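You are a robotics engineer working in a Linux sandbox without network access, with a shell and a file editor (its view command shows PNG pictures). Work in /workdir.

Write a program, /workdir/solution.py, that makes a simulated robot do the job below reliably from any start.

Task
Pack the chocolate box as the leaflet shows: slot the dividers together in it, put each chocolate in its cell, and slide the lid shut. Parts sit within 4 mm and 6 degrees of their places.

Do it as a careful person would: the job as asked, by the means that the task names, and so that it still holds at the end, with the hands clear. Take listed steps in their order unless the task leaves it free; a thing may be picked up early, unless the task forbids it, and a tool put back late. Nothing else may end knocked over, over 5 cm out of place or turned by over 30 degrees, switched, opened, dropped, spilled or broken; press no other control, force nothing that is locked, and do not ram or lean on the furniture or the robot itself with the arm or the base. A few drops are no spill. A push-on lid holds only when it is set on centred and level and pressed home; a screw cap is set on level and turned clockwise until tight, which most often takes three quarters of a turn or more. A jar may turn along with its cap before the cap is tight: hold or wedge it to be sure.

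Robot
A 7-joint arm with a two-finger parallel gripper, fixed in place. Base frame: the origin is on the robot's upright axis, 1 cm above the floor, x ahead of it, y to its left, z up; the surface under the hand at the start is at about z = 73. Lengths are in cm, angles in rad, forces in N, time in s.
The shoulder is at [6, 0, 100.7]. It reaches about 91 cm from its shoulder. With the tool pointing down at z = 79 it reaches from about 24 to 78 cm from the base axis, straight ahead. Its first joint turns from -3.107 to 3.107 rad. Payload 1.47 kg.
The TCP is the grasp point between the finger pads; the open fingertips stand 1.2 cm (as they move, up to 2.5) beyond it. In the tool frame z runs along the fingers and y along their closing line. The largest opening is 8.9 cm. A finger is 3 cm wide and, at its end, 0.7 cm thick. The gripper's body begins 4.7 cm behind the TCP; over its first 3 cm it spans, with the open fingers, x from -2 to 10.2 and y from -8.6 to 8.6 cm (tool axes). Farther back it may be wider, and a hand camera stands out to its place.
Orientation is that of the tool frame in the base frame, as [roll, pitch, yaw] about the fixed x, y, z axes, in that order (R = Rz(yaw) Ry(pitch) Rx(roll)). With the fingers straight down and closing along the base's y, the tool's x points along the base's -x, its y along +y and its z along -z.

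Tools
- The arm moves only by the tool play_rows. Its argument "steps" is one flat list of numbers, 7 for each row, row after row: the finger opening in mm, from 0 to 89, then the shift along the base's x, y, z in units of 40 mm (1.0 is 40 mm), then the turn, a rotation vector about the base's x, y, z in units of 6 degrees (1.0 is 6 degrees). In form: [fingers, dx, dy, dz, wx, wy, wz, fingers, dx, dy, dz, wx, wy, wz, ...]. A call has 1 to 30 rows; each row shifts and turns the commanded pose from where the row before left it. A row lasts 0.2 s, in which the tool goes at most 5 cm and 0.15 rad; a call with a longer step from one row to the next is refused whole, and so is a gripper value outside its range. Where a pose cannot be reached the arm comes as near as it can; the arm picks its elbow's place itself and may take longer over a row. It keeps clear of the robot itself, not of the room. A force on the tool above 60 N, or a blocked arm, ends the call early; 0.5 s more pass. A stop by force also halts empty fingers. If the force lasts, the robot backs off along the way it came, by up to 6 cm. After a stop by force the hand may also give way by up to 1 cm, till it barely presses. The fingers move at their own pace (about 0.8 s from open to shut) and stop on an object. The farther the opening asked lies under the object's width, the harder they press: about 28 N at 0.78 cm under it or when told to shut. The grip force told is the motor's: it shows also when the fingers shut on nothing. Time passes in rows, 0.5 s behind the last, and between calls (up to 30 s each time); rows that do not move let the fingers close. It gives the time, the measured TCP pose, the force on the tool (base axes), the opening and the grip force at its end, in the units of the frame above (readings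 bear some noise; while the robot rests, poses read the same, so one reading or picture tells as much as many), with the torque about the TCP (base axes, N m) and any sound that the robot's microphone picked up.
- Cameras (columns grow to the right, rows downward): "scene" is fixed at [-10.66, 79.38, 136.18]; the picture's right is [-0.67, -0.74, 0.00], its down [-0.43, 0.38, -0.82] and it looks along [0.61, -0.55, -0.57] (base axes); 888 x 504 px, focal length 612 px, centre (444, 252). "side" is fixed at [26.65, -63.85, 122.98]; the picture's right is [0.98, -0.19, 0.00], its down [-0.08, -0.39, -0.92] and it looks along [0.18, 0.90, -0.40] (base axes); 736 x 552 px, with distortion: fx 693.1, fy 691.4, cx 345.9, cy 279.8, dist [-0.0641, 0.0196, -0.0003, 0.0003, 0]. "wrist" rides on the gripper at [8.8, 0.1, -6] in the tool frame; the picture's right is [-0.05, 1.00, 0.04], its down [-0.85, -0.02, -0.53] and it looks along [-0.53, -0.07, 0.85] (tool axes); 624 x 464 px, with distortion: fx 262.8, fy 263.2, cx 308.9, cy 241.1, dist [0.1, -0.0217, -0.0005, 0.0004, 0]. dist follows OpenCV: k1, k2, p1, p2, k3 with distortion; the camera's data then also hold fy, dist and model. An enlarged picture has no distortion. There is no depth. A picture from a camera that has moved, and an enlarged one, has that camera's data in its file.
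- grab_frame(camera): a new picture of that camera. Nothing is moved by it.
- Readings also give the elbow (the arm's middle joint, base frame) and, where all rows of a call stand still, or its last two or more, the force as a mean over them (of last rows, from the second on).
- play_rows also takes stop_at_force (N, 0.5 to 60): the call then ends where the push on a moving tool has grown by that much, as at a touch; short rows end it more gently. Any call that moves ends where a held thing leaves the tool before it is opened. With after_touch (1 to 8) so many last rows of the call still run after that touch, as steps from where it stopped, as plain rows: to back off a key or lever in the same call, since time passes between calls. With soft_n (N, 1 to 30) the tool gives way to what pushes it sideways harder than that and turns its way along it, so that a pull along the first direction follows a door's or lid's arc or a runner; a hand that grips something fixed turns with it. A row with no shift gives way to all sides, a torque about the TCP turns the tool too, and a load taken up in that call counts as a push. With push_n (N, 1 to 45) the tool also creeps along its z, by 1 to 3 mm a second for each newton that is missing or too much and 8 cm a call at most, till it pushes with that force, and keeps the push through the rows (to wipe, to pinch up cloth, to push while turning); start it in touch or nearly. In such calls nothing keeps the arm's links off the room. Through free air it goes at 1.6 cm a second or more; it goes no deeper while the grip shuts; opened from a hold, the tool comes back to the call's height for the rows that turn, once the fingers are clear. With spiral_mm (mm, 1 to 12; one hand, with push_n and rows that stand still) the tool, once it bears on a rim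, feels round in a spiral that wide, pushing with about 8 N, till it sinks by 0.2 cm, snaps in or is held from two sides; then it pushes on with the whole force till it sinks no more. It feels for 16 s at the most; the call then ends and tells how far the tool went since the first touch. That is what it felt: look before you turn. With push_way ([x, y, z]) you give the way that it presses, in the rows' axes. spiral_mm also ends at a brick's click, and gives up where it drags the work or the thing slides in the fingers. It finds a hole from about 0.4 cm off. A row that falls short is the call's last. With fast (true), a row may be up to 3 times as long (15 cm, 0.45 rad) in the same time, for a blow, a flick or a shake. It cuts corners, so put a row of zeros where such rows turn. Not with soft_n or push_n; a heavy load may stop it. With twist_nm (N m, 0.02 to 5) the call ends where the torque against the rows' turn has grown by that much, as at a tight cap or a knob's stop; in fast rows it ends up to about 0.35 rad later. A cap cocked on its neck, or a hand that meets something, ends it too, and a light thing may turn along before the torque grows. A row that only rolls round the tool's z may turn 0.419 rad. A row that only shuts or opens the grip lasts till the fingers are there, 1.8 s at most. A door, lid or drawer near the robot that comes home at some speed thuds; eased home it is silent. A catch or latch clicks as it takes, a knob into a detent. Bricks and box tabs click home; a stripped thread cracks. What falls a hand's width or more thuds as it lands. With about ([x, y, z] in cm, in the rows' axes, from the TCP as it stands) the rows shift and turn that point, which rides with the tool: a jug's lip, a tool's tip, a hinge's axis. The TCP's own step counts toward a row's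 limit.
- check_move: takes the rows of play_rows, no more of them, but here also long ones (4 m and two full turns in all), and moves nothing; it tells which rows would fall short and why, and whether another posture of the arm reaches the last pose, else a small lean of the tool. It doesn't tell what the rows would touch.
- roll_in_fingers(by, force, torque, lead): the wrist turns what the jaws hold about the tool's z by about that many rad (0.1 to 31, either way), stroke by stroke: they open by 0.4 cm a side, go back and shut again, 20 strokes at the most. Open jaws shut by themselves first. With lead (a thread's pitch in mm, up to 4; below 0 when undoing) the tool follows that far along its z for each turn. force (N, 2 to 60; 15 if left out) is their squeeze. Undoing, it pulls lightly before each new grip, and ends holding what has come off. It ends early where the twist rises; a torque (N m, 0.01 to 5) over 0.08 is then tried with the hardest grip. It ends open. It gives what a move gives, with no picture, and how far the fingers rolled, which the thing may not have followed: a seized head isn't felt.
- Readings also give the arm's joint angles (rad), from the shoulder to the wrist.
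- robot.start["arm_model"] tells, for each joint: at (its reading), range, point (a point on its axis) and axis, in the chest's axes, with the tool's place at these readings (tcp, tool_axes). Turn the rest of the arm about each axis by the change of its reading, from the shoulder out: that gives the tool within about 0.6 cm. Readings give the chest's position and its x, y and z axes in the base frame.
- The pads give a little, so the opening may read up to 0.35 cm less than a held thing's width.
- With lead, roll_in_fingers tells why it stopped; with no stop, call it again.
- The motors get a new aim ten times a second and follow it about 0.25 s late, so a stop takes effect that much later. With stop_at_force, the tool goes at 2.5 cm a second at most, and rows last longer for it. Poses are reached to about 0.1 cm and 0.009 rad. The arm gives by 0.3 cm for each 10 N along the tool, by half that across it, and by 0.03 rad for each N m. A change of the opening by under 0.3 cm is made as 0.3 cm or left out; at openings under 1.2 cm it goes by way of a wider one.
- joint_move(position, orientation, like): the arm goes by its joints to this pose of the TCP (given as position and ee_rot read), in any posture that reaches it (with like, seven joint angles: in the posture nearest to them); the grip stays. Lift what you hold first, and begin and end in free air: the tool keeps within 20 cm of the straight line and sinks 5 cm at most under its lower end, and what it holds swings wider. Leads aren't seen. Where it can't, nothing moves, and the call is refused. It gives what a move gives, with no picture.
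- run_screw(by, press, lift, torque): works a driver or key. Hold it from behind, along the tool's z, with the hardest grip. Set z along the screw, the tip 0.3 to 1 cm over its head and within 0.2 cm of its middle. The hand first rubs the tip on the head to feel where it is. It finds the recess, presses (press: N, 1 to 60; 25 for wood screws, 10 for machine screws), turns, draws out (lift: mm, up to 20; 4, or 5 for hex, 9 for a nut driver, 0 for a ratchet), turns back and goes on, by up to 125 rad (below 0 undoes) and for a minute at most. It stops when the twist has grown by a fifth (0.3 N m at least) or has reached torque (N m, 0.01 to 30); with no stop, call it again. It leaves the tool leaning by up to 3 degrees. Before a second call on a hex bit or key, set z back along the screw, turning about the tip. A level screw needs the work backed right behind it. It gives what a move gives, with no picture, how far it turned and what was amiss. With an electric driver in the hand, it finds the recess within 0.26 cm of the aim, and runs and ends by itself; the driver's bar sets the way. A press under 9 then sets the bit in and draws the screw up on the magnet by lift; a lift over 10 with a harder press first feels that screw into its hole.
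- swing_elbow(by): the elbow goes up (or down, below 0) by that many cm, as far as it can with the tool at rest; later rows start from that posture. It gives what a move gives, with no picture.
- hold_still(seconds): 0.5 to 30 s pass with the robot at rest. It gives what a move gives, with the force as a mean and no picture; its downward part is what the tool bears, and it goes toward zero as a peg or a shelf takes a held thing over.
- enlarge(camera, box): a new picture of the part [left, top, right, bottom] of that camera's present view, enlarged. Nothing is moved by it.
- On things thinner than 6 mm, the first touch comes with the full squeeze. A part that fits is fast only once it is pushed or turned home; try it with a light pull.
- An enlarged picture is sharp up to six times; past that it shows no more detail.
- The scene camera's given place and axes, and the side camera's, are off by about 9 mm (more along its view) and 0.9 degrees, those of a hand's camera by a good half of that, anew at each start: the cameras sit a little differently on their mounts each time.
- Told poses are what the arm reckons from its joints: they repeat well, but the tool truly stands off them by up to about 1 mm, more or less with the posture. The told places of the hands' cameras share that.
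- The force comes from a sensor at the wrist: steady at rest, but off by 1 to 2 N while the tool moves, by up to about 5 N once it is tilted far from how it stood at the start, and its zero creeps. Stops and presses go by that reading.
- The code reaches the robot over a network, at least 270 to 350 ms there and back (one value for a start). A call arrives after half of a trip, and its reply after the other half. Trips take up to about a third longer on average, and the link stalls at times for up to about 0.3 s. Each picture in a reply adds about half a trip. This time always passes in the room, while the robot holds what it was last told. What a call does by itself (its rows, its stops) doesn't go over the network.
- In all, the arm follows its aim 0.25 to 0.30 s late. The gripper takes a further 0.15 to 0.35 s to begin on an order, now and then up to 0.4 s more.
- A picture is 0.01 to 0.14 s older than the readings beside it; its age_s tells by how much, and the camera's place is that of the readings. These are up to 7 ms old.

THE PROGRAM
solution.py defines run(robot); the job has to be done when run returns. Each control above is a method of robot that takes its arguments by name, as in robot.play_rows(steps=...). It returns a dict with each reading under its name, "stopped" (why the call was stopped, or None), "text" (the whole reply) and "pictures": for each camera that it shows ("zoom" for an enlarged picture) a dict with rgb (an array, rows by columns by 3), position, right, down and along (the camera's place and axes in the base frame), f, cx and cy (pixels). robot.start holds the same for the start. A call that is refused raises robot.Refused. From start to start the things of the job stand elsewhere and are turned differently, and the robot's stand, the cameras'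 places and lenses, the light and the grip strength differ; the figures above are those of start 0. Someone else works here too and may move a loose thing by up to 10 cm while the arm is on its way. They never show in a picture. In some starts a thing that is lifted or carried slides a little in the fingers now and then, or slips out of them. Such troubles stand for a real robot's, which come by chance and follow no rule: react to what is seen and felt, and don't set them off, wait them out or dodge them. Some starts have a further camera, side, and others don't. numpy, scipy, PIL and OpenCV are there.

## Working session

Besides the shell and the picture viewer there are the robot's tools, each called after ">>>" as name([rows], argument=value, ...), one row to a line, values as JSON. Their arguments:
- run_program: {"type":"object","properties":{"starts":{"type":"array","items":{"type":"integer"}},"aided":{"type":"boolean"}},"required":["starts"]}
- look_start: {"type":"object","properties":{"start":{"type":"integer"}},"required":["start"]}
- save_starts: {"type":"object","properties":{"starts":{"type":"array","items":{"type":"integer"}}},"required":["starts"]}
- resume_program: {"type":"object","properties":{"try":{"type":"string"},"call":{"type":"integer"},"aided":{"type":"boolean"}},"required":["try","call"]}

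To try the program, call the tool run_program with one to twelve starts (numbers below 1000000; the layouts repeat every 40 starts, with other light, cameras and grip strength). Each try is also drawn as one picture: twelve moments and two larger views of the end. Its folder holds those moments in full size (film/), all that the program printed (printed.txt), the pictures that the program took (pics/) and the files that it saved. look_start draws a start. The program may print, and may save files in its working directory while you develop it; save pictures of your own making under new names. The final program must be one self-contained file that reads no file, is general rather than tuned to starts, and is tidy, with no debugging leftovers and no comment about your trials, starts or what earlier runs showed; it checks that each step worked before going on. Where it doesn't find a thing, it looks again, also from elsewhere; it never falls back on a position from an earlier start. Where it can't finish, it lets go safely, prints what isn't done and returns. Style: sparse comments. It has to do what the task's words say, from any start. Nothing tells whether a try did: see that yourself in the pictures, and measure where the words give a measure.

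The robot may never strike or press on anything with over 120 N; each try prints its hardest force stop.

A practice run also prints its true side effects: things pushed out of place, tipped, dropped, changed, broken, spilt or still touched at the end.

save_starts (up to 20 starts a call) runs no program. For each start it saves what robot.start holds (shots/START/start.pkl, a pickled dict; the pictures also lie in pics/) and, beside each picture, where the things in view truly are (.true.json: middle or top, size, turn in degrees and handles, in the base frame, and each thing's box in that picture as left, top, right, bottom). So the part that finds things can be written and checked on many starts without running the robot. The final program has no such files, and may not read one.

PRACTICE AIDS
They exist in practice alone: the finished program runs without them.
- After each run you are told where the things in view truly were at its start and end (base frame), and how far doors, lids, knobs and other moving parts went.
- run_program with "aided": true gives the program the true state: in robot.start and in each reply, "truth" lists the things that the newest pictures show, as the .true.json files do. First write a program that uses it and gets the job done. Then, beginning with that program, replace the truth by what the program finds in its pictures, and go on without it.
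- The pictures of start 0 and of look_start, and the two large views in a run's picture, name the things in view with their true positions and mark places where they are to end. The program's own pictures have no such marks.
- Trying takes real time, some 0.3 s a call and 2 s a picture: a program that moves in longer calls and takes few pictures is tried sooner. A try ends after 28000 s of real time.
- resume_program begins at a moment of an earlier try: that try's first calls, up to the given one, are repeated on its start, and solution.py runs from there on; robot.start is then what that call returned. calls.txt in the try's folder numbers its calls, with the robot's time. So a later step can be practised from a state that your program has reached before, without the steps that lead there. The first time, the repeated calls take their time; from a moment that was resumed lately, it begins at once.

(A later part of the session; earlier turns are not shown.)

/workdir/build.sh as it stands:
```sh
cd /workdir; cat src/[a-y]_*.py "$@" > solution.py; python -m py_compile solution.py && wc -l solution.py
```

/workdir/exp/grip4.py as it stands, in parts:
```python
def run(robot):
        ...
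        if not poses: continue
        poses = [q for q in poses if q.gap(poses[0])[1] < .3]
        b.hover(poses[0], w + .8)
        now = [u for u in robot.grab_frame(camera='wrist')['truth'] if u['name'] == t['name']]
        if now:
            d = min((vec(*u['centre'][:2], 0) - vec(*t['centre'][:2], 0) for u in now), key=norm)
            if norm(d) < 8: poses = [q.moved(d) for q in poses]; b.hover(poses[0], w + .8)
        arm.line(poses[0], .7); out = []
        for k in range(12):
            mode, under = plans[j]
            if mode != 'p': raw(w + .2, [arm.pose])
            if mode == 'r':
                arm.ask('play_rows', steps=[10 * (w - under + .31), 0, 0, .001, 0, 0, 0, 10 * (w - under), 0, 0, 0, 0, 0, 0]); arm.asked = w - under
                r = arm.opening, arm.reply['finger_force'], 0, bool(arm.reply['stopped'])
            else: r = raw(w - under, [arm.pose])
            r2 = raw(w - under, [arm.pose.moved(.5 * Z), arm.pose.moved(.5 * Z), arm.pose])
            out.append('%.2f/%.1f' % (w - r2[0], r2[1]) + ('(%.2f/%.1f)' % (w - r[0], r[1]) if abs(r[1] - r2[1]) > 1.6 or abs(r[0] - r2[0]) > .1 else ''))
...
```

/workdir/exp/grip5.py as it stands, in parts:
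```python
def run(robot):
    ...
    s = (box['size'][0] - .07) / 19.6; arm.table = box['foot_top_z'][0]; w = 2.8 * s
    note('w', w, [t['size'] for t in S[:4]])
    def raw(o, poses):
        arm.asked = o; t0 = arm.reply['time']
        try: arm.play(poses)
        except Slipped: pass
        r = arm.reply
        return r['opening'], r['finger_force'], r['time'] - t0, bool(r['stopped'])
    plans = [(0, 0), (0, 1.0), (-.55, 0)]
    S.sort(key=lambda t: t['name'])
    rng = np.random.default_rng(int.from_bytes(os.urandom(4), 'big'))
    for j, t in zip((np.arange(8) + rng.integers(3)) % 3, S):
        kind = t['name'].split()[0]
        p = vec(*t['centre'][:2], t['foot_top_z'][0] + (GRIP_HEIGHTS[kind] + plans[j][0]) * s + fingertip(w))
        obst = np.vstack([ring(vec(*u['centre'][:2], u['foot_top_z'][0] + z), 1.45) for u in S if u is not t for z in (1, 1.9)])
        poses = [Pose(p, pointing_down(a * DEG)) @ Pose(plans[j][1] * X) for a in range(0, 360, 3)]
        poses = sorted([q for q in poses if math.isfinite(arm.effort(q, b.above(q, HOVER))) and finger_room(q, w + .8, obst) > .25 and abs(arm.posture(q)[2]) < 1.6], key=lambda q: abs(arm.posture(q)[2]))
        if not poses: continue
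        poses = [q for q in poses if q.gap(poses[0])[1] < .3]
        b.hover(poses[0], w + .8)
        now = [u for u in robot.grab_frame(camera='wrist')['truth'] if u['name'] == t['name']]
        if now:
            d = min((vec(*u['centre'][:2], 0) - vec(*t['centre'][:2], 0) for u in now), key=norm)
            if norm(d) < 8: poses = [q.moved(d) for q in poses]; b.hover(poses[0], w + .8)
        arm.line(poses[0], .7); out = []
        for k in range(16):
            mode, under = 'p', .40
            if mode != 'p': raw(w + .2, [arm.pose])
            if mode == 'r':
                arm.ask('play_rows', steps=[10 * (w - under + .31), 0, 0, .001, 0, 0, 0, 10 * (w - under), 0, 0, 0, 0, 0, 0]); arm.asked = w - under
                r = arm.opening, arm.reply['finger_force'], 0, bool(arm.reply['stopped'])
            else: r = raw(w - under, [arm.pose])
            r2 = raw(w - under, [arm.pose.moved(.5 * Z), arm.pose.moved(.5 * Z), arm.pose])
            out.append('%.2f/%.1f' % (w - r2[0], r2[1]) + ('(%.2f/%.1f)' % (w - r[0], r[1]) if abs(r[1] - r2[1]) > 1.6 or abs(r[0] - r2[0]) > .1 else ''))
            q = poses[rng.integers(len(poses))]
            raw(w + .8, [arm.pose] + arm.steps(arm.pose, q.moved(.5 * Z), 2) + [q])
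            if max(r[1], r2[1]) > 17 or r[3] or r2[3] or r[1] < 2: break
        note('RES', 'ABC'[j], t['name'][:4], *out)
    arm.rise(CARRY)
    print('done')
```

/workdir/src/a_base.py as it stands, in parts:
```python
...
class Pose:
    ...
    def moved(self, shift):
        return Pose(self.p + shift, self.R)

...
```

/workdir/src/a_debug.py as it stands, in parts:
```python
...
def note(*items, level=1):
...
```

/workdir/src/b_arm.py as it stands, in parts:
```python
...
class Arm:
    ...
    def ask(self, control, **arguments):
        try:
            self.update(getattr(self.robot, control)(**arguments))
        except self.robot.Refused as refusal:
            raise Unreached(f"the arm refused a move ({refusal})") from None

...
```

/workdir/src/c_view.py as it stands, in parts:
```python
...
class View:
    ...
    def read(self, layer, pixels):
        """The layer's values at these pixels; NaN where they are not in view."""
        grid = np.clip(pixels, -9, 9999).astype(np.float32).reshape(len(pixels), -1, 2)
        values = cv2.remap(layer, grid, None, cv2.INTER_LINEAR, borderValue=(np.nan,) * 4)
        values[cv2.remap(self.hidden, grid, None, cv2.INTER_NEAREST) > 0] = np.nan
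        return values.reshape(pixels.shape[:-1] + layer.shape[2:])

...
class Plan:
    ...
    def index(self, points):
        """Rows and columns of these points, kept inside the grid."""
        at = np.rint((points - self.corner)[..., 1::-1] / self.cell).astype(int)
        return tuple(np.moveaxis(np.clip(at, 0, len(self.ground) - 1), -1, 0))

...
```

>>> run_program(starts=[95,91,92,157], aided=true)

```text
start 95: the program ran to its end; ended at 484 s after 282 calls; force stops 0; side effects: cb brown0 broken; cb gold0 broken; cb cream0 broken; cb red0 broken; cb cream1 broken; cb brown1 broken; picture: runs/067_start95/film.png
truly, at the start (base frame, cm): chocolate box middle [33.6, 43.7, 77.1], turned 29.0 degrees; long divider middle [7.1, 65.1, 76.8], turned 49.0 degrees; short divider middle [11.6, 61.6, 76.8], turned -140.0 degrees; short divider middle [14.0, 58.7, 76.8], turned -140.0 degrees; short divider middle [16.4, 55.9, 76.8], turned 40.0 degrees; dark chocolate truffle middle [46.7, 17.0, 76.7], turned -19.0 degrees; gold foil praline middle [46.7, 7.1, 76.8], turned 120.0 degrees; white chocolate praline middle [42.0, 14.8, 76.4], turned -155.0 degrees; red foil praline middle [50.0, 4.4, 76.5], turned -175.0 degrees; white chocolate praline middle [39.9, 20.3, 76.4], turned 165.0 degrees; red foil praline middle [54.4, 4.7, 76.5], turned -16.0 degrees; dark chocolate truffle middle [45.9, 21.4, 76.7], turned 79.0 degrees; gold foil praline middle [51.6, 14.2, 76.8], turned 133.0 degrees; sliding lid middle [50.5, 33.5, 77.0], turned -12.0 degrees; divider block middle [12.8, 60.1, 75.5], turned -50.0 degrees
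truly, at the end (base frame, cm): chocolate box middle [33.6, 43.7, 77.1], turned 29.0 degrees; long divider middle [7.1, 65.1, 76.8], turned 49.0 degrees; short divider middle [11.6, 61.6, 76.8], turned -140.0 degrees; short divider middle [14.0, 58.7, 76.8], turned -140.0 degrees; short divider middle [16.4, 55.9, 76.8], turned 40.0 degrees; dark chocolate truffle middle [46.7, 16.9, 76.7], turned -18.0 degrees; gold foil praline middle [46.7, 7.2, 76.8], turned 120.0 degrees; white chocolate praline middle [42.1, 14.8, 76.4], turned -157.0 degrees; red foil praline middle [50.0, 4.4, 76.5], turned -174.0 degrees; white chocolate praline middle [39.9, 20.3, 76.4], turned 167.0 degrees; red foil praline middle [54.4, 4.7, 76.5], turned -20.0 degrees; dark chocolate truffle middle [46.0, 21.5, 76.7], turned 78.0 degrees; gold foil praline middle [51.7, 14.3, 76.8], turned 134.0 degrees; sliding lid middle [50.5, 33.5, 77.0], turned -12.0 degrees; chocolate platter middle [47.3, 12.5, 75.1], turned -56.0 degrees; lid rest middle [52.4, 33.6, 75.4], turned -61.0 degrees
0 troubles; done

start 91: the program ran to its end; ended at 684 s after 388 calls; force stops 0; side effects: cb red0 broken; cb gold1 broken; picture: runs/067_start91/film.png
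truly, at the start (base frame, cm): chocolate box middle [51.6, 42.6, 75.8], turned 84.0 degrees; long divider middle [31.5, 61.6, 75.5], turned 17.0 degrees; short divider middle [35.7, 59.5, 75.5], turned -166.0 degrees; short divider middle [34.1, 56.7, 75.5], turned -160.0 degrees; short divider middle [34.3, 54.5, 75.5], turned -154.0 degrees; dark chocolate truffle middle [62.7, 4.0, 75.4], turned -128.0 degrees; gold foil praline middle [68.9, 8.6, 75.5], turned 134.0 degrees; white chocolate praline middle [57.4, 15.5, 75.1], turned -69.0 degrees; red foil praline middle [54.0, 17.9, 75.2], turned 32.0 degrees; white chocolate praline middle [58.7, 9.7, 75.1], turned 34.0 degrees; red foil praline middle [60.0, 19.2, 75.2], turned -155.0 degrees; dark chocolate truffle middle [56.8, 23.7, 75.4], turned -129.0 degrees; gold foil praline middle [63.5, 14.1, 75.5], turned -86.0 degrees; sliding lid middle [77.1, 19.2, 75.8], turned 137.0 degrees; chocolate platter middle [60.5, 14.5, 73.8], turned -58.0 degrees
truly, at the end (base frame, cm): chocolate box middle [51.6, 42.6, 75.8], turned 84.0 degrees; long divider middle [31.5, 61.6, 75.5], turned 17.0 degrees; short divider middle [35.7, 59.5, 75.5], turned -166.0 degrees; short divider middle [34.1, 56.7, 75.5], turned -160.0 degrees; short divider middle [34.3, 54.5, 75.5], turned -154.0 degrees; dark chocolate truffle middle [62.7, 4.0, 75.4], turned -131.0 degrees; gold foil praline middle [69.0, 8.6, 75.5], turned 131.0 degrees; white chocolate praline middle [57.5, 15.4, 75.1], turned -76.0 degrees; red foil praline middle [54.1, 17.7, 75.2], turned 30.0 degrees; white chocolate praline middle [58.9, 9.8, 75.1], turned 32.0 degrees; red foil praline middle [60.1, 19.2, 75.2], turned -160.0 degrees; dark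 chocolate truffle middle [56.8, 23.7, 75.4], turned -129.0 degrees; gold foil praline middle [63.7, 14.0, 75.5], turned -84.0 degrees; sliding lid middle [77.1, 19.2, 75.8], turned 137.0 degrees; chocolate platter middle [60.7, 14.6, 73.8], turned -58.0 degrees; lid rest middle [77.7, 20.8, 74.2], turned -75.0 degrees
0 troubles; done

start 92: the program ran to its end; ended at 584 s after 321 calls; force stops 0; side effects: cb brown0 broken; cb cream0 broken; cb cream1 broken; cb red1 broken; cb gold1 broken; picture: runs/067_start92/film.png
truly, at the start (base frame, cm): chocolate box middle [25.8, 52.6, 76.0], turned -154.0 degrees; long divider middle [3.8, 73.1, 75.7], turned 84.0 degrees; short divider middle [8.9, 70.7, 75.7], turned -90.0 degrees; short divider middle [10.9, 70.5, 75.7], turned -86.0 degrees; short divider middle [16.3, 70.7, 75.7], turned -90.0 degrees; dark chocolate truffle middle [38.8, 32.3, 75.6], turned 152.0 degrees; gold foil praline middle [33.7, 41.0, 75.7], turned -23.0 degrees; white chocolate praline middle [34.6, 35.3, 75.3], turned 32.0 degrees; red foil praline middle [40.8, 39.0, 75.4], turned -176.0 degrees; white chocolate praline middle [39.6, 26.7, 75.3], turned 139.0 degrees; red foil praline middle [44.8, 26.7, 75.4], turned -55.0 degrees; dark chocolate truffle middle [38.4, 43.7, 75.6], turned -70.0 degrees; gold foil praline middle [43.2, 31.6, 75.7], turned 31.0 degrees; sliding lid middle [56.3, 41.8, 75.8], turned -54.0 degrees; chocolate platter middle [40.0, 33.9, 74.0], turned -60.0 degrees
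truly, at the end (base frame, cm): chocolate box middle [25.8, 52.6, 76.0], turned -154.0 degrees; long divider middle [3.8, 73.1, 75.7], turned 84.0 degrees; short divider middle [8.9, 70.7, 75.7], turned -90.0 degrees; short divider middle [10.9, 70.5, 75.7], turned -86.0 degrees; short divider middle [16.3, 70.7, 75.7], turned -90.0 degrees; dark chocolate truffle middle [38.9, 32.4, 75.6], turned 143.0 degrees; gold foil praline middle [33.8, 41.1, 75.7], turned -21.0 degrees; white chocolate praline middle [34.7, 35.5, 75.3], turned 31.0 degrees; red foil praline middle [40.7, 39.1, 75.4], turned -178.0 degrees; white chocolate praline middle [39.6, 26.8, 75.3], turned 139.0 degrees; red foil praline middle [44.8, 26.8, 75.4], turned -48.0 degrees; dark chocolate truffle middle [38.4, 43.7, 75.6], turned -75.0 degrees; gold foil praline middle [43.2, 31.6, 75.7], turned 30.0 degrees; sliding lid middle [56.3, 41.8, 75.8], turned -54.0 degrees; chocolate platter middle [40.1, 34.0, 74.0], turned -60.0 degrees; lid rest middle [58.1, 38.0, 74.3], turned -81.0 degrees
0 troubles; done

start 157: the program ran to its end; ended at 447 s after 258 calls; force stops 0; side effects: cb brown0 broken; cb red0 broken; cb red1 broken; cb brown1 broken; cb gold1 broken; picture: runs/067_start157/film.png
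truly, at the start (base frame, cm): chocolate box middle [21.3, 50.5, 75.7], turned -137.0 degrees; long divider middle [3.3, 62.3, 75.4], turned 70.0 degrees; short divider middle [6.4, 61.1, 75.4], turned -117.0 degrees; short divider middle [12.7, 59.7, 75.4], turned -115.0 degrees; short divider middle [15.3, 56.4, 75.4], turned -124.0 degrees; dark chocolate truffle middle [51.7, 15.8, 75.4], turned 96.0 degrees; gold foil praline middle [35.6, 25.2, 75.5], turned -20.0 degrees; white chocolate praline middle [36.7, 19.0, 75.2], turned -23.0 degrees; red foil praline middle [46.5, 21.5, 75.3], turned -138.0 degrees; white chocolate praline middle [39.5, 21.9, 75.2], turned 74.0 degrees; red foil praline middle [43.0, 12.6, 75.3], turned 123.0 degrees; dark chocolate truffle middle [31.7, 22.7, 75.4], turned 50.0 degrees; gold foil praline middle [48.6, 10.3, 75.5], turned -108.0 degrees; sliding lid middle [44.8, 34.9, 75.7], turned -91.0 degrees; divider block middle [10.0, 60.9, 74.2], turned -29.0 degrees; lid rest middle [45.2, 33.8, 74.1], turned -43.0 degrees
truly, at the end (base frame, cm): chocolate box middle [21.3, 50.5, 75.7], turned -137.0 degrees; long divider middle [3.3, 62.3, 75.4], turned 70.0 degrees; short divider middle [6.4, 61.1, 75.4], turned -117.0 degrees; short divider middle [12.7, 59.7, 75.4], turned -115.0 degrees; short divider middle [15.3, 56.4, 75.4], turned -124.0 degrees; dark chocolate truffle middle [51.7, 15.8, 75.4], turned 95.0 degrees; gold foil praline middle [35.6, 25.1, 75.5], turned -24.0 degrees; white chocolate praline middle [36.8, 19.0, 75.2], turned -26.0 degrees; red foil praline middle [46.5, 21.5, 75.3], turned -143.0 degrees; white chocolate praline middle [39.6, 21.9, 75.2], turned 67.0 degrees; red foil praline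 middle [43.0, 12.6, 75.3], turned 125.0 degrees; dark chocolate truffle middle [31.7, 22.8, 75.4], turned 44.0 degrees; gold foil praline middle [48.5, 10.3, 75.5], turned -108.0 degrees; sliding lid middle [44.8, 34.9, 75.7], turned -91.0 degrees; chocolate platter middle [41.4, 19.0, 73.9], turned -33.0 degrees; lid rest middle [45.2, 33.8, 74.1], turned -43.0 degrees
0 troubles; done
```

```bash
cd /workdir && grep RES runs/067_*/notes.txt | sed 's/runs.067_start//; s/.notes.txt:#[0-9]* RES//; s/0\.\([0-9][0-9]\)\//\1\//g' | sort -k2,3
```

```text
157 A dark 15/6.7 15/7.5 18/7.9 18/6.3 21/6.7 28/6.5 21/5.7 18/7.6 21/6.6 18/6.6 28/3.7 44/0.1(44/15.5)
91 A dark 14/9.0 14/8.7 14/9.4 22/7.3 17/7.9 14/8.9 17/8.7 17/8.0 17/8.7 17/9.3 22/5.3 22/7.4 22/8.1 17/8.3 17/6.9 22/7.5
95 A dark 22/4.6 22/3.4 34/1.2(-26/1.1)
91 A gold 17/8.5 22/7.6 22/6.9 38/0.9(01/0.1)
92 A gold 18/5.2 14/5.9 14/6.8 22/5.0 22/5.7 22/5.3 18/6.2 18/5.7 22/5.8 18/4.0 22/4.5 22/5.4 31/5.0 18/4.4 22/5.9 22/4.0
95 A gold 18/6.7 22/6.5 18/6.6 22/4.7 18/5.7 26/4.8 22/4.7 18/5.9 22/6.8 18/5.7 18/5.8 18/6.6 22/4.9 18/6.4 18/5.9 18/6.0
157 A red  15/7.1 21/5.4 21/5.4 02/0.1(28/9.8)
92 A red  14/5.8 18/6.3 14/6.2 18/5.6 14/6.1 18/6.4 18/6.9 22/4.9 26/6.1 18/6.3 18/6.8 22/6.2 22/6.9 18/6.2 41/0.1
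157 A whit 21/6.2 18/7.2 18/7.4 21/6.9 21/6.0 18/6.5 15/6.7 15/7.0 21/6.7 21/7.0 18/5.3 18/6.3 28/5.2 18/7.2 21/7.1 18/5.7
91 A whit 22/6.4 22/6.9 22/6.2 22/6.8 22/6.8 22/6.1(22/8.1) 25/5.9 17/6.9 22/6.6 22/6.1 17/6.3 22/5.5 25/6.6 25/5.4 25/4.7 22/5.9
95 A whit 22/5.7 22/6.1 22/6.1 22/5.4 42/0.7
91 B dark 14/8.0 14/8.6 14/9.5 14/8.7 22/7.1 14/8.4 14/9.5 14/9.1 22/6.0 17/7.9 17/9.0 25/6.6 22/8.0 14/8.6 22/6.7 14/8.8
92 B dark 22/4.4 14/7.0 22/4.7 22/5.6 18/6.3 22/5.7 22/5.0 26/3.7 26/5.5 26/6.2 14/1.2(26/9.4)
95 B dark 18/6.4 22/5.9 26/4.3 26/3.6 18/4.8 18/6.2 38/0.1(62/18.9)
157 B gold 15/6.7 15/6.9 18/7.1 18/6.6 21/5.3(21/8.1) 21/6.1 18/7.5 31/4.5 18/6.7 21/6.7 21/6.4 28/4.7 21/3.7 28/6.5 21/5.7 18/7.4
92 B gold 22/5.2 18/3.7 26/6.1 26/3.6 41/0.0(26/6.5)
157 B red  21/6.3 15/1.7(28/10.4)
91 B red  22/6.3 17/6.7 22/5.3 22/6.1 17/6.3 17/5.4 17/6.0 22/6.3 25/5.6 25/4.0 22/6.6 45/0.1(01/0.1)
95 B red  26/4.4 22/5.1 22/6.2 26/3.2 22/6.0 18/6.3 22/6.3 18/6.1 30/4.4 18/4.9 30/3.7 26/3.1 18/6.1 34/1.8(30/9.5) 34/0.7
91 B whit 22/7.2 22/5.7 17/6.7 22/6.8 25/7.6 25/6.5 22/6.7 22/6.7 17/6.6 25/7.2 25/5.3 22/6.1 30/7.1 25/6.6 22/6.2 22/6.5
92 B whit 18/6.0 22/4.8 26/3.3 22/5.8 22/3.3 41/0.1(26/7.8)
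95 B whit 22/6.1 38/2.1(26/6.3) -50/1.2(30/8.5)
157 C dark 38/1.3(02/0.2)
92 C dark 10/7.8 10/7.4 10/6.6 14/4.7 10/7.6 10/6.7 10/7.6 10/7.4 10/7.1 10/7.1 14/7.2 14/7.0 10/7.9 14/7.5 10/6.7 14/6.9
157 C gold 21/4.6 31/2.5(38/0.1)
91 C gold 09/9.5 09/9.2(14/12.0) 14/10.8 14/8.4 14/10.2 14/8.9 14/9.4 14/7.3 17/9.4 14/8.8 17/6.1 14/9.3 17/9.1 17/8.8 17/6.6 14/9.3
95 C gold 18/6.7 18/6.1 14/6.0 18/5.9 18/5.9 18/6.4 22/4.8 22/4.7 22/3.0 22/4.6 22/3.6 42/0.1(70/15.7)
91 C red  17/9.1 14/9.5 17/7.2 25/7.5 22/8.9 22/7.4 17/8.1 25/7.8 17/7.9 17/6.7 17/6.6 17/5.4 17/6.9 22/5.5 17/6.4 22/6.9
92 C red  14/8.1 18/6.8 18/6.3 14/6.8 10/8.4 14/8.2 22/5.3 22/5.1 10/7.9 14/6.4 10/7.0 22/6.7 18/6.2 14/7.6 22/6.1 14/8.5
95 C red  10/7.6 18/7.9 10/7.8 14/7.9 14/8.4 14/7.2 14/7.4 14/7.2 22/4.3 14/5.7 18/6.8 18/5.5 26/4.2 26/5.0(26/7.7) 18/6.6 18/5.9
157 C whit 11/9.3 11/9.1 18/7.1 15/8.1 18/6.8 15/9.6 11/8.6 11/9.5 18/6.6 15/9.2 18/6.9 15/8.0 18/6.9 15/9.0 15/7.1 15/8.1
92 C whit 18/6.6 14/6.8 18/7.0 18/5.7 35/1.4(01/0.1)
```

```bash
cd /workdir && python - <<'E'
s=open('exp/grip5.py').read()
s=s.replace("plans = [(0, 0), (0, 1.0), (-.55, 0)]","plans = [(-.1, 0)] * 3")
a=s.index("            mode, under = 'p', .40"); b=s.index("            q = poses[rng")
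s=s[:a]+"""            under = .40; n = 1 + (k + j) % 4
            r = raw(w - under, [arm.pose.moved(.01 * (i + 1) * Z) for i in range(n)])
            r1 = raw(w - under, [arm.pose.moved(.01 * Z)])
            r2 = raw(w - under, [arm.pose.moved(.01 * Z)])
            out.append('%d:' % n + '>'.join('%d/%.1f' % (round(100 * (w - x[0])), x[1]) for x in (r, r1, r2)))
            note('T', n, r[2], r1[2], r2[2])
"""+s[b:]
s=s.replace("if max(r[1], r2[1]) > 17 or r[3] or r2[3] or r[1] < 2: break","if max(r[1], r1[1], r2[1]) > 17 or r[3] or r1[3] or r2[3] or r2[1] < 2: break")
s=s.replace("range(16)","range(12)")
open('exp/grip6.py','w').write(s)
E
bash build.sh exp/grip6.py exp/spy.py
```

```text
2526 solution.py
```

>>> run_program(starts=[95,157], aided=true)

```text
start 95: the program ran to its end; ended at 315 s after 203 calls; force stops 0; side effects: cb brown0 broken; cb gold0 broken; cb cream0 broken; cb red0 broken; cb cream1 broken; cb red1 broken; picture: runs/068_start95/film.png
truly, at the start (base frame, cm): chocolate box middle [33.6, 43.7, 77.1], turned 29.0 degrees; long divider middle [7.1, 65.1, 76.8], turned 49.0 degrees; short divider middle [11.6, 61.6, 76.8], turned -140.0 degrees; short divider middle [14.0, 58.7, 76.8], turned -140.0 degrees; short divider middle [16.4, 55.9, 76.8], turned 40.0 degrees; dark chocolate truffle middle [46.7, 17.0, 76.7], turned -19.0 degrees; gold foil praline middle [46.7, 7.1, 76.8], turned 120.0 degrees; white chocolate praline middle [42.0, 14.8, 76.4], turned -155.0 degrees; red foil praline middle [50.0, 4.4, 76.5], turned -175.0 degrees; white chocolate praline middle [39.9, 20.3, 76.4], turned 165.0 degrees; red foil praline middle [54.4, 4.7, 76.5], turned -16.0 degrees; dark chocolate truffle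 middle [45.9, 21.4, 76.7], turned 79.0 degrees; gold foil praline middle [51.6, 14.2, 76.8], turned 133.0 degrees; sliding lid middle [50.5, 33.5, 77.0], turned -12.0 degrees; divider block middle [12.8, 60.1, 75.5], turned -50.0 degrees
truly, at the end (base frame, cm): chocolate box middle [33.6, 43.7, 77.1], turned 29.0 degrees; long divider middle [7.1, 65.1, 76.8], turned 49.0 degrees; short divider middle [11.6, 61.6, 76.8], turned -140.0 degrees; short divider middle [14.0, 58.7, 76.8], turned -140.0 degrees; short divider middle [16.4, 55.9, 76.8], turned 40.0 degrees; dark chocolate truffle middle [46.7, 17.0, 76.7], turned -21.0 degrees; gold foil praline middle [46.7, 7.1, 76.8], turned 120.0 degrees; white chocolate praline middle [42.0, 14.8, 76.4], turned -154.0 degrees; red foil praline middle [50.0, 4.4, 76.5], turned -176.0 degrees; white chocolate praline middle [39.8, 20.3, 76.4], turned 165.0 degrees; red foil praline middle [54.4, 4.7, 76.5], turned -15.0 degrees; dark chocolate truffle middle [45.9, 21.4, 76.7], turned 81.0 degrees; gold foil praline middle [51.6, 14.2, 76.8], turned 134.0 degrees; sliding lid middle [50.5, 33.5, 77.0], turned -12.0 degrees; chocolate platter middle [47.3, 12.5, 75.1], turned -56.0 degrees; lid rest middle [52.4, 33.6, 75.4], turned -61.0 degrees
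0 troubles; done

start 157: the program ran to its end; ended at 484 s after 295 calls; force stops 0; side effects: cb brown0 broken; cb red0 broken; cb red1 broken; cb brown1 broken; picture: runs/068_start157/film.png
truly, at the start (base frame, cm): chocolate box middle [21.3, 50.5, 75.7], turned -137.0 degrees; long divider middle [3.3, 62.3, 75.4], turned 70.0 degrees; short divider middle [6.4, 61.1, 75.4], turned -117.0 degrees; short divider middle [12.7, 59.7, 75.4], turned -115.0 degrees; short divider middle [15.3, 56.4, 75.4], turned -124.0 degrees; dark chocolate truffle middle [51.7, 15.8, 75.4], turned 96.0 degrees; gold foil praline middle [35.6, 25.2, 75.5], turned -20.0 degrees; white chocolate praline middle [36.7, 19.0, 75.2], turned -23.0 degrees; red foil praline middle [46.5, 21.5, 75.3], turned -138.0 degrees; white chocolate praline middle [39.5, 21.9, 75.2], turned 74.0 degrees; red foil praline middle [43.0, 12.6, 75.3], turned 123.0 degrees; dark chocolate truffle middle [31.7, 22.7, 75.4], turned 50.0 degrees; gold foil praline middle [48.6, 10.3, 75.5], turned -108.0 degrees; sliding lid middle [44.8, 34.9, 75.7], turned -91.0 degrees; divider block middle [10.0, 60.9, 74.2], turned -29.0 degrees; lid rest middle [45.2, 33.8, 74.1], turned -43.0 degrees
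truly, at the end (base frame, cm): chocolate box middle [21.3, 50.5, 75.7], turned -137.0 degrees; long divider middle [3.3, 62.3, 75.4], turned 70.0 degrees; short divider middle [6.4, 61.1, 75.4], turned -117.0 degrees; short divider middle [12.7, 59.7, 75.4], turned -115.0 degrees; short divider middle [15.3, 56.4, 75.4], turned -124.0 degrees; dark chocolate truffle middle [51.6, 15.8, 75.4], turned 99.0 degrees; gold foil praline middle [35.6, 25.3, 75.5], turned -20.0 degrees; white chocolate praline middle [36.6, 19.0, 75.2], turned -24.0 degrees; red foil praline middle [46.5, 21.5, 75.3], turned -137.0 degrees; white chocolate praline middle [39.5, 21.9, 75.2], turned 75.0 degrees; red foil praline middle [43.0, 12.6, 75.3], turned 124.0 degrees; dark chocolate truffle middle [31.7, 22.7, 75.4], turned 51.0 degrees; gold foil praline middle [48.5, 10.3, 75.5], turned -106.0 degrees; sliding lid middle [44.8, 34.9, 75.7], turned -91.0 degrees; chocolate platter middle [41.4, 19.0, 73.9], turned -33.0 degrees; lid rest middle [45.2, 33.8, 74.1], turned -43.0 degrees
0 troubles; done
```

```bash
cd /workdir && for s in 95 157; do echo $s; grep " T " runs/068_start$s/notes.txt | head -4; grep RES runs/068_start$s/notes.txt | cut -d' ' -f4-; done
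```

```text
95
#11 T 2 1.40 1.10 1.00
#15 T 3 2.80 1.00 1.00
#19 T 4 2.00 1.00 1.00
#29 T 3 2.30 1.00 1.00
dark 2:22/6.6>22/6.3>22/6.0 3:34/2.2>34/2.2>34/2.4 4:30/0.9>30/1.0>30/1.4
dark 3:14/6.8>14/7.2>14/7.0 4:14/7.3>14/7.4>14/7.1 1:18/6.7>18/7.0>18/5.9 2:14/8.6>14/8.4>14/7.7 3:14/7.6>14/7.3>14/7.2 4:14/7.3>14/6.6>14/7.0 1:14/7.4>14/6.6>14/6.5 2:18/7.0>18/6.7>18/6.8 3:14/7.5>14/7.9>14/7.4 4:18/8.1>18/7.9>18/8.2 1:18/8.1>18/8.3>18/8.2 2:18/5.6>18/6.2>18/6.4
gold 1:18/6.1>18/6.1>18/6.2 2:-14/0.0>38/0.1>38/0.0
gold 2:18/6.2>18/7.1>18/6.0 3:22/5.7>22/6.0>22/5.7 4:22/6.7>22/6.9>22/6.4 1:22/5.6>22/5.3>22/5.5 2:26/5.0>26/5.7>26/5.6 3:22/3.7>22/3.8>22/4.1 4:26/4.6>26/4.2>26/4.2 1:18/6.5>18/6.2>18/5.9 2:18/6.2>18/6.1>18/6.0 3:18/6.9>18/6.3>18/6.4 4:18/6.5>18/6.4>18/6.8 1:26/4.5>26/4.9>26/3.9
red  3:30/2.5>30/2.8>30/2.3 4:22/4.2>22/4.6>22/4.6 1:26/10.7>38/0.1>30/1.3
red  1:18/7.9>22/4.8>22/5.6 2:22/4.2>22/3.9>22/3.8 3:54/23.0>-54/0.1>42/0.3
whit 2:22/6.6>22/5.9>22/6.7 3:-46/1.0>38/0.1>38/0.0
whit 3:74/15.1>34/0.1>34/0.0
157
#11 T 1 2.30 1.00 1.10
#15 T 2 2.20 1.10 1.10
#19 T 3 1.90 1.10 1.10
#23 T 4 2.50 1.10 1.10
dark 1:21/4.6>21/4.7>21/4.4 2:21/4.7>21/5.4>21/5.6 3:21/6.0>21/6.5>21/6.7 4:-55/0.1>44/0.2>44/0.0
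dark 2:15/7.2>15/7.0>15/7.3 3:18/7.4>18/7.8>18/7.3 4:18/5.9>18/5.7>18/5.8 1:21/6.8>21/6.5>21/6.3 2:-38/1.8>35/0.0>35/0.1
gold 3:18/5.3>18/5.4>18/5.9 4:28/6.6>28/5.9>28/6.2 1:18/6.1>18/5.9>18/6.0 2:28/3.9>28/4.5>28/4.0 3:28/3.2>28/3.6>28/4.0 4:-58/0.1>35/2.1>35/1.9
gold 1:15/6.4>15/6.6>15/7.0 2:18/6.4>18/6.2>18/6.7 3:18/6.3>18/6.2>18/6.5 4:21/6.0>21/6.6>21/6.5 1:21/4.8>21/5.1>21/5.2 2:31/4.5>31/3.9>31/4.6 3:28/4.2>28/3.7>28/3.9 4:28/3.4>28/3.7>28/3.5 1:28/2.8>28/3.6>28/3.5 2:28/4.9>28/4.1>28/4.0 3:28/3.6>28/3.1>28/2.8 4:21/3.3>21/3.2>21/2.8
red  2:18/5.1>18/5.5>18/5.3 3:58/19.4>38/0.0>38/0.1
red  3:28/5.1>28/5.5>28/4.7 4:21/5.3>21/5.4>21/5.4 1:31/4.2>28/5.4>28/5.1 2:18/4.9>18/5.0>18/5.7 3:18/6.0>18/5.4>18/5.2 4:28/4.7>28/4.6>28/4.4 1:21/6.3>21/6.7>21/7.0 2:48/0.0>44/0.1>44/0.0
whit 1:15/8.2>15/8.9>15/7.8 2:18/6.5>18/6.4>18/6.8 3:15/6.8>15/6.0>15/6.0 4:21/7.8>21/6.6>21/6.4 1:18/7.5>18/7.4>18/8.2 2:18/5.7>18/6.1>18/5.6 3:21/6.5>21/6.6>21/6.3 4:21/3.6>21/4.0>21/3.6 1:28/6.5>28/6.2>28/6.5 2:21/6.0>21/5.7>21/6.1 3:18/6.1>18/6.3>18/6.2 4:21/6.2>21/5.6>21/5.6
whit 2:18/6.9>18/6.7>18/6.6 3:18/7.1>18/6.8>18/7.0 4:15/7.1>15/7.3>15/7.2 1:18/6.6>18/6.8>18/5.9 2:15/6.2>15/6.3>15/6.3 3:15/7.1>15/6.4>15/6.9 4:15/7.2>15/6.6>15/6.5 1:18/5.5>18/5.3>18/4.8 2:15/6.8>15/6.8>15/6.8 3:18/8.4>18/8.0>18/8.5 4:21/7.0>21/6.5>21/6.3 1:18/6.2>18/5.9>18/5.9
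```

```bash
cd /workdir && python - <<'E'
s=open('exp/grip5.py').read()
s=s.replace("plans = [(0, 0), (0, 1.0), (-.55, 0)]","plans = [(0, 0)] * 3")
s=s.replace("mode, under = 'p', .40","mode, under = 'p', (.50, .55, .61)[j]").replace("range(16)","range(12)")
open('exp/grip7.py','w').write(s)
E
bash build.sh exp/grip7.py exp/spy.py
```

```text
2528 solution.py
```

>>> run_program(starts=[95,92,157], aided=true)

```text
start 95: the program ran to its end; ended at 476 s after 276 calls; force stops 0; side effects: cb brown0 broken; cb gold0 broken; cb cream0 broken; cb red0 broken; cb cream1 broken; picture: runs/069_start95/film.png
truly, at the start (base frame, cm): chocolate box middle [33.6, 43.7, 77.1], turned 29.0 degrees; long divider middle [7.1, 65.1, 76.8], turned 49.0 degrees; short divider middle [11.6, 61.6, 76.8], turned -140.0 degrees; short divider middle [14.0, 58.7, 76.8], turned -140.0 degrees; short divider middle [16.4, 55.9, 76.8], turned 40.0 degrees; dark chocolate truffle middle [46.7, 17.0, 76.7], turned -19.0 degrees; gold foil praline middle [46.7, 7.1, 76.8], turned 120.0 degrees; white chocolate praline middle [42.0, 14.8, 76.4], turned -155.0 degrees; red foil praline middle [50.0, 4.4, 76.5], turned -175.0 degrees; white chocolate praline middle [39.9, 20.3, 76.4], turned 165.0 degrees; red foil praline middle [54.4, 4.7, 76.5], turned -16.0 degrees; dark chocolate truffle middle [45.9, 21.4, 76.7], turned 79.0 degrees; gold foil praline middle [51.6, 14.2, 76.8], turned 133.0 degrees; sliding lid middle [50.5, 33.5, 77.0], turned -12.0 degrees; divider block middle [12.8, 60.1, 75.5], turned -50.0 degrees
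truly, at the end (base frame, cm): chocolate box middle [33.6, 43.7, 77.1], turned 29.0 degrees; long divider middle [7.1, 65.1, 76.8], turned 49.0 degrees; short divider middle [11.6, 61.6, 76.8], turned -140.0 degrees; short divider middle [14.0, 58.7, 76.8], turned -140.0 degrees; short divider middle [16.4, 55.9, 76.8], turned 40.0 degrees; dark chocolate truffle middle [46.7, 16.8, 76.7], turned -19.0 degrees; gold foil praline middle [46.8, 7.2, 76.8], turned 113.0 degrees; white chocolate praline middle [42.0, 14.8, 76.4], turned -152.0 degrees; red foil praline middle [50.0, 4.3, 76.5], turned -178.0 degrees; white chocolate praline middle [39.9, 20.4, 76.4], turned 166.0 degrees; red foil praline middle [54.5, 4.7, 76.5], turned -15.0 degrees; dark chocolate truffle middle [45.9, 21.4, 76.7], turned 80.0 degrees; gold foil praline middle [51.7, 14.2, 76.8], turned 133.0 degrees; sliding lid middle [50.5, 33.5, 77.0], turned -12.0 degrees; chocolate platter middle [47.4, 12.5, 75.1], turned -56.0 degrees; lid rest middle [52.4, 33.6, 75.4], turned -61.0 degrees
0 troubles; done

start 92: the program ran to its end; ended at 527 s after 291 calls; force stops 0; side effects: cb cream0 broken; cb cream1 broken; cb brown1 broken; picture: runs/069_start92/film.png
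truly, at the start (base frame, cm): chocolate box middle [25.8, 52.6, 76.0], turned -154.0 degrees; long divider middle [3.8, 73.1, 75.7], turned 84.0 degrees; short divider middle [8.9, 70.7, 75.7], turned -90.0 degrees; short divider middle [10.9, 70.5, 75.7], turned -86.0 degrees; short divider middle [16.3, 70.7, 75.7], turned -90.0 degrees; dark chocolate truffle middle [38.8, 32.3, 75.6], turned 152.0 degrees; gold foil praline middle [33.7, 41.0, 75.7], turned -23.0 degrees; white chocolate praline middle [34.6, 35.3, 75.3], turned 32.0 degrees; red foil praline middle [40.8, 39.0, 75.4], turned -176.0 degrees; white chocolate praline middle [39.6, 26.7, 75.3], turned 139.0 degrees; red foil praline middle [44.8, 26.7, 75.4], turned -55.0 degrees; dark chocolate truffle middle [38.4, 43.7, 75.6], turned -70.0 degrees; gold foil praline middle [43.2, 31.6, 75.7], turned 31.0 degrees; sliding lid middle [56.3, 41.8, 75.8], turned -54.0 degrees; chocolate platter middle [40.0, 33.9, 74.0], turned -60.0 degrees
truly, at the end (base frame, cm): chocolate box middle [25.8, 52.6, 76.0], turned -154.0 degrees; long divider middle [3.8, 73.1, 75.7], turned 84.0 degrees; short divider middle [8.9, 70.7, 75.7], turned -90.0 degrees; short divider middle [10.9, 70.5, 75.7], turned -86.0 degrees; short divider middle [16.3, 70.7, 75.7], turned -90.0 degrees; dark chocolate truffle middle [38.8, 32.4, 75.6], turned 144.0 degrees; gold foil praline middle [33.7, 41.0, 75.7], turned -26.0 degrees; white chocolate praline middle [34.7, 35.4, 75.3], turned 34.0 degrees; red foil praline middle [40.9, 39.1, 75.4], turned -172.0 degrees; white chocolate praline middle [39.6, 26.8, 75.3], turned 135.0 degrees; red foil praline middle [44.8, 26.7, 75.4], turned -54.0 degrees; dark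 chocolate truffle middle [38.6, 43.9, 75.6], turned -65.0 degrees; gold foil praline middle [43.3, 31.7, 75.7], turned 34.0 degrees; sliding lid middle [56.3, 41.8, 75.8], turned -54.0 degrees; chocolate platter middle [40.1, 34.0, 74.0], turned -60.0 degrees; lid rest middle [58.1, 38.0, 74.3], turned -81.0 degrees
0 troubles; done

start 157: the program ran to its end; ended at 563 s after 309 calls; force stops 0; side effects: cb brown0 broken; cb cream1 broken; cb red1 broken; cb gold1 broken; picture: runs/069_start157/film.png
truly, at the start (base frame, cm): chocolate box middle [21.3, 50.5, 75.7], turned -137.0 degrees; long divider middle [3.3, 62.3, 75.4], turned 70.0 degrees; short divider middle [6.4, 61.1, 75.4], turned -117.0 degrees; short divider middle [12.7, 59.7, 75.4], turned -115.0 degrees; short divider middle [15.3, 56.4, 75.4], turned -124.0 degrees; dark chocolate truffle middle [51.7, 15.8, 75.4], turned 96.0 degrees; gold foil praline middle [35.6, 25.2, 75.5], turned -20.0 degrees; white chocolate praline middle [36.7, 19.0, 75.2], turned -23.0 degrees; red foil praline middle [46.5, 21.5, 75.3], turned -138.0 degrees; white chocolate praline middle [39.5, 21.9, 75.2], turned 74.0 degrees; red foil praline middle [43.0, 12.6, 75.3], turned 123.0 degrees; dark chocolate truffle middle [31.7, 22.7, 75.4], turned 50.0 degrees; gold foil praline middle [48.6, 10.3, 75.5], turned -108.0 degrees; sliding lid middle [44.8, 34.9, 75.7], turned -91.0 degrees; divider block middle [10.0, 60.9, 74.2], turned -29.0 degrees; lid rest middle [45.2, 33.8, 74.1], turned -43.0 degrees
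truly, at the end (base frame, cm): chocolate box middle [21.3, 50.5, 75.7], turned -137.0 degrees; long divider middle [3.3, 62.3, 75.4], turned 70.0 degrees; short divider middle [6.4, 61.1, 75.4], turned -117.0 degrees; short divider middle [12.7, 59.7, 75.4], turned -115.0 degrees; short divider middle [15.3, 56.4, 75.4], turned -124.0 degrees; dark chocolate truffle middle [51.6, 15.8, 75.4], turned 100.0 degrees; gold foil praline middle [35.7, 25.2, 75.5], turned -22.0 degrees; white chocolate praline middle [36.7, 19.1, 75.2], turned -26.0 degrees; red foil praline middle [46.4, 21.5, 75.3], turned -137.0 degrees; white chocolate praline middle [39.6, 21.9, 75.2], turned 71.0 degrees; red foil praline middle [43.1, 12.6, 75.3], turned 127.0 degrees; dark chocolate truffle middle [31.7, 22.7, 75.4], turned 52.0 degrees; gold foil praline middle [48.7, 10.3, 75.5], turned -106.0 degrees; sliding lid middle [44.8, 34.9, 75.7], turned -91.0 degrees; chocolate platter middle [41.4, 19.0, 73.9], turned -33.0 degrees; lid rest middle [45.2, 33.8, 74.1], turned -43.0 degrees
0 troubles; done
```

```bash
cd /workdir && grep RES runs/069_*/notes.txt | sed 's/runs.069_start//; s/.notes.txt:#[0-9]* RES//; s/0\.\([0-9][0-9]\)\//\1\//g'
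```

```text
157 B dark 35/7.7 28/7.4 35/7.7 35/7.4 38/5.6 35/6.9 35/6.7 44/5.2 38/3.6 35/5.8 35/7.1 38/6.0
157 C dark 31/9.3 35/9.7 38/6.5 35/7.2 31/9.3 35/8.9 35/7.5 38/9.7 38/7.4 38/7.6 38/7.0 35/9.3
157 A gold 28/7.8 31/5.1 28/7.6 31/5.6 31/6.3 28/7.9 31/5.7 28/6.0 28/6.0 31/5.5 28/5.7 31/6.5
157 B gold 31/8.0 35/5.7 38/3.9 35/5.8 38/3.7 54/0.2(44/8.5)
157 C red  35/9.0 38/7.1 35/9.4 35/8.8 38/9.4 38/7.4 44/7.0 35/6.2 35/7.1 38/7.3 38/7.4 44/6.7
157 A red  35/6.0 28/6.6 28/7.3 28/8.4 31/7.3 31/7.1 31/4.9 48/0.2
157 B whit 28/9.1 28/7.1 28/8.9 31/8.9 28/7.2 31/9.3 31/9.1 31/6.9 28/9.5 35/7.1 28/9.1 35/7.0
157 C whit 38/8.2 35/9.4 35/9.7 35/8.9 44/6.8 35/8.5 44/6.6 44/8.7 35/7.9 35/7.5 44/6.2 38/8.5
92 B dark 31/8.1 31/9.3 35/6.5 31/8.5 31/6.6 39/5.3 39/6.2 31/6.1 31/6.8 26/7.0 39/4.1 31/6.6
92 C dark 35/8.4(35/10.2) 41/6.2 39/8.8 35/7.0 39/5.2 39/6.9 35/9.1 39/6.6 35/8.5 39/6.4 35/7.0 35/7.4
92 A gold 22/7.8 26/8.2 31/4.9 31/5.8 22/7.2 22/7.1 31/4.5 22/6.6 22/6.9 31/6.8 31/7.0 22/6.7
92 B gold 31/9.3 31/5.5 26/7.3 31/7.7 35/6.8 35/6.4 26/8.7 31/7.9 26/7.2 31/7.6 35/7.0 31/7.4
92 C red  31/9.9 39/8.0 31/9.8 35/8.9 39/8.7 39/7.1 31/9.5 41/8.3 39/6.9 31/9.1 39/8.1 39/6.7
92 A red  18/7.3 26/7.9 26/6.8 22/7.9 22/7.2 22/7.1 26/8.7 22/6.5 26/7.4 22/7.8 22/7.5 22/6.8
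92 B whit 39/4.9(35/8.3) 41/2.6 49/0.1(-26/1.3)
92 C whit 35/7.6 41/6.4 39/6.1 45/5.2 79/21.5(41/6.5)
95 C dark 38/7.5 34/8.7 38/6.4 38/7.2 42/5.5 46/6.7 38/8.3 42/5.8 38/6.5 42/5.0 38/8.0 46/5.7
95 A dark 26/8.5 22/7.8 22/8.7 22/7.2 22/7.4 22/7.3 22/7.1 22/7.1 26/8.3 26/8.2 22/6.9 22/7.0
95 B gold 30/7.5 34/7.6 34/5.5 34/6.0 34/6.2 34/6.0 34/6.0 34/6.9 54/0.0(38/6.7)
95 C gold 30/9.3 30/9.4 30/8.8 38/9.0 30/9.3 34/6.8 42/4.4 38/6.8 34/9.4 42/6.8 34/7.8 34/9.3
95 A red  30/5.5 26/7.1 34/3.6 30/5.0 34/5.9 30/6.4 10/0.0(34/9.8)
95 B red  26/8.6 30/7.9 34/6.6 30/9.5 34/6.9 30/8.2 30/7.0 30/6.9 26/7.6 30/7.1 26/7.5 26/7.1
95 C whit 42/7.8 42/5.5 42/5.7 50/4.4 50/2.8 42/4.7 42/4.4 42/6.0 62/0.1(50/4.7)
95 A whit 30/6.6 50/0.0
```

```bash
cd /workdir && python - <<'E'
s=open('exp/grip5.py').read()
s=s.replace("plans = [(0, 0), (0, 1.0), (-.55, 0)]","plans = [(0, 0)] * 3")
a=s.index("            mode, under = 'p', .40"); b=s.index("            r2 = raw(")
s=s[:a]+"""            under = (.55, .40, .40)[j]; here = arm.pose
            if j == 0 and k > 3: break
            if j == 0: r = raw(w - under, [here])
            elif j == 1:
                raw(w + .8, [here.moved(.4 * Z)]); r = raw(w - under, [here])
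                note('T', r[2])
                r = raw(w - under, [arm.pose])
            else:
                arm.ask('play_rows', steps=[float(v) for i in range(8) for v in (10 * (w - under + .03 * (i % 2) - .03), 0, 0, 0, 0, 0, 0)])
                r = arm.opening, arm.reply['finger_force'], 0, bool(arm.reply['stopped'])
"""+s[b:]
open('exp/grip8.py','w').write(s)
E
bash build.sh exp/grip8.py exp/spy.py
```

```text
2532 solution.py
```

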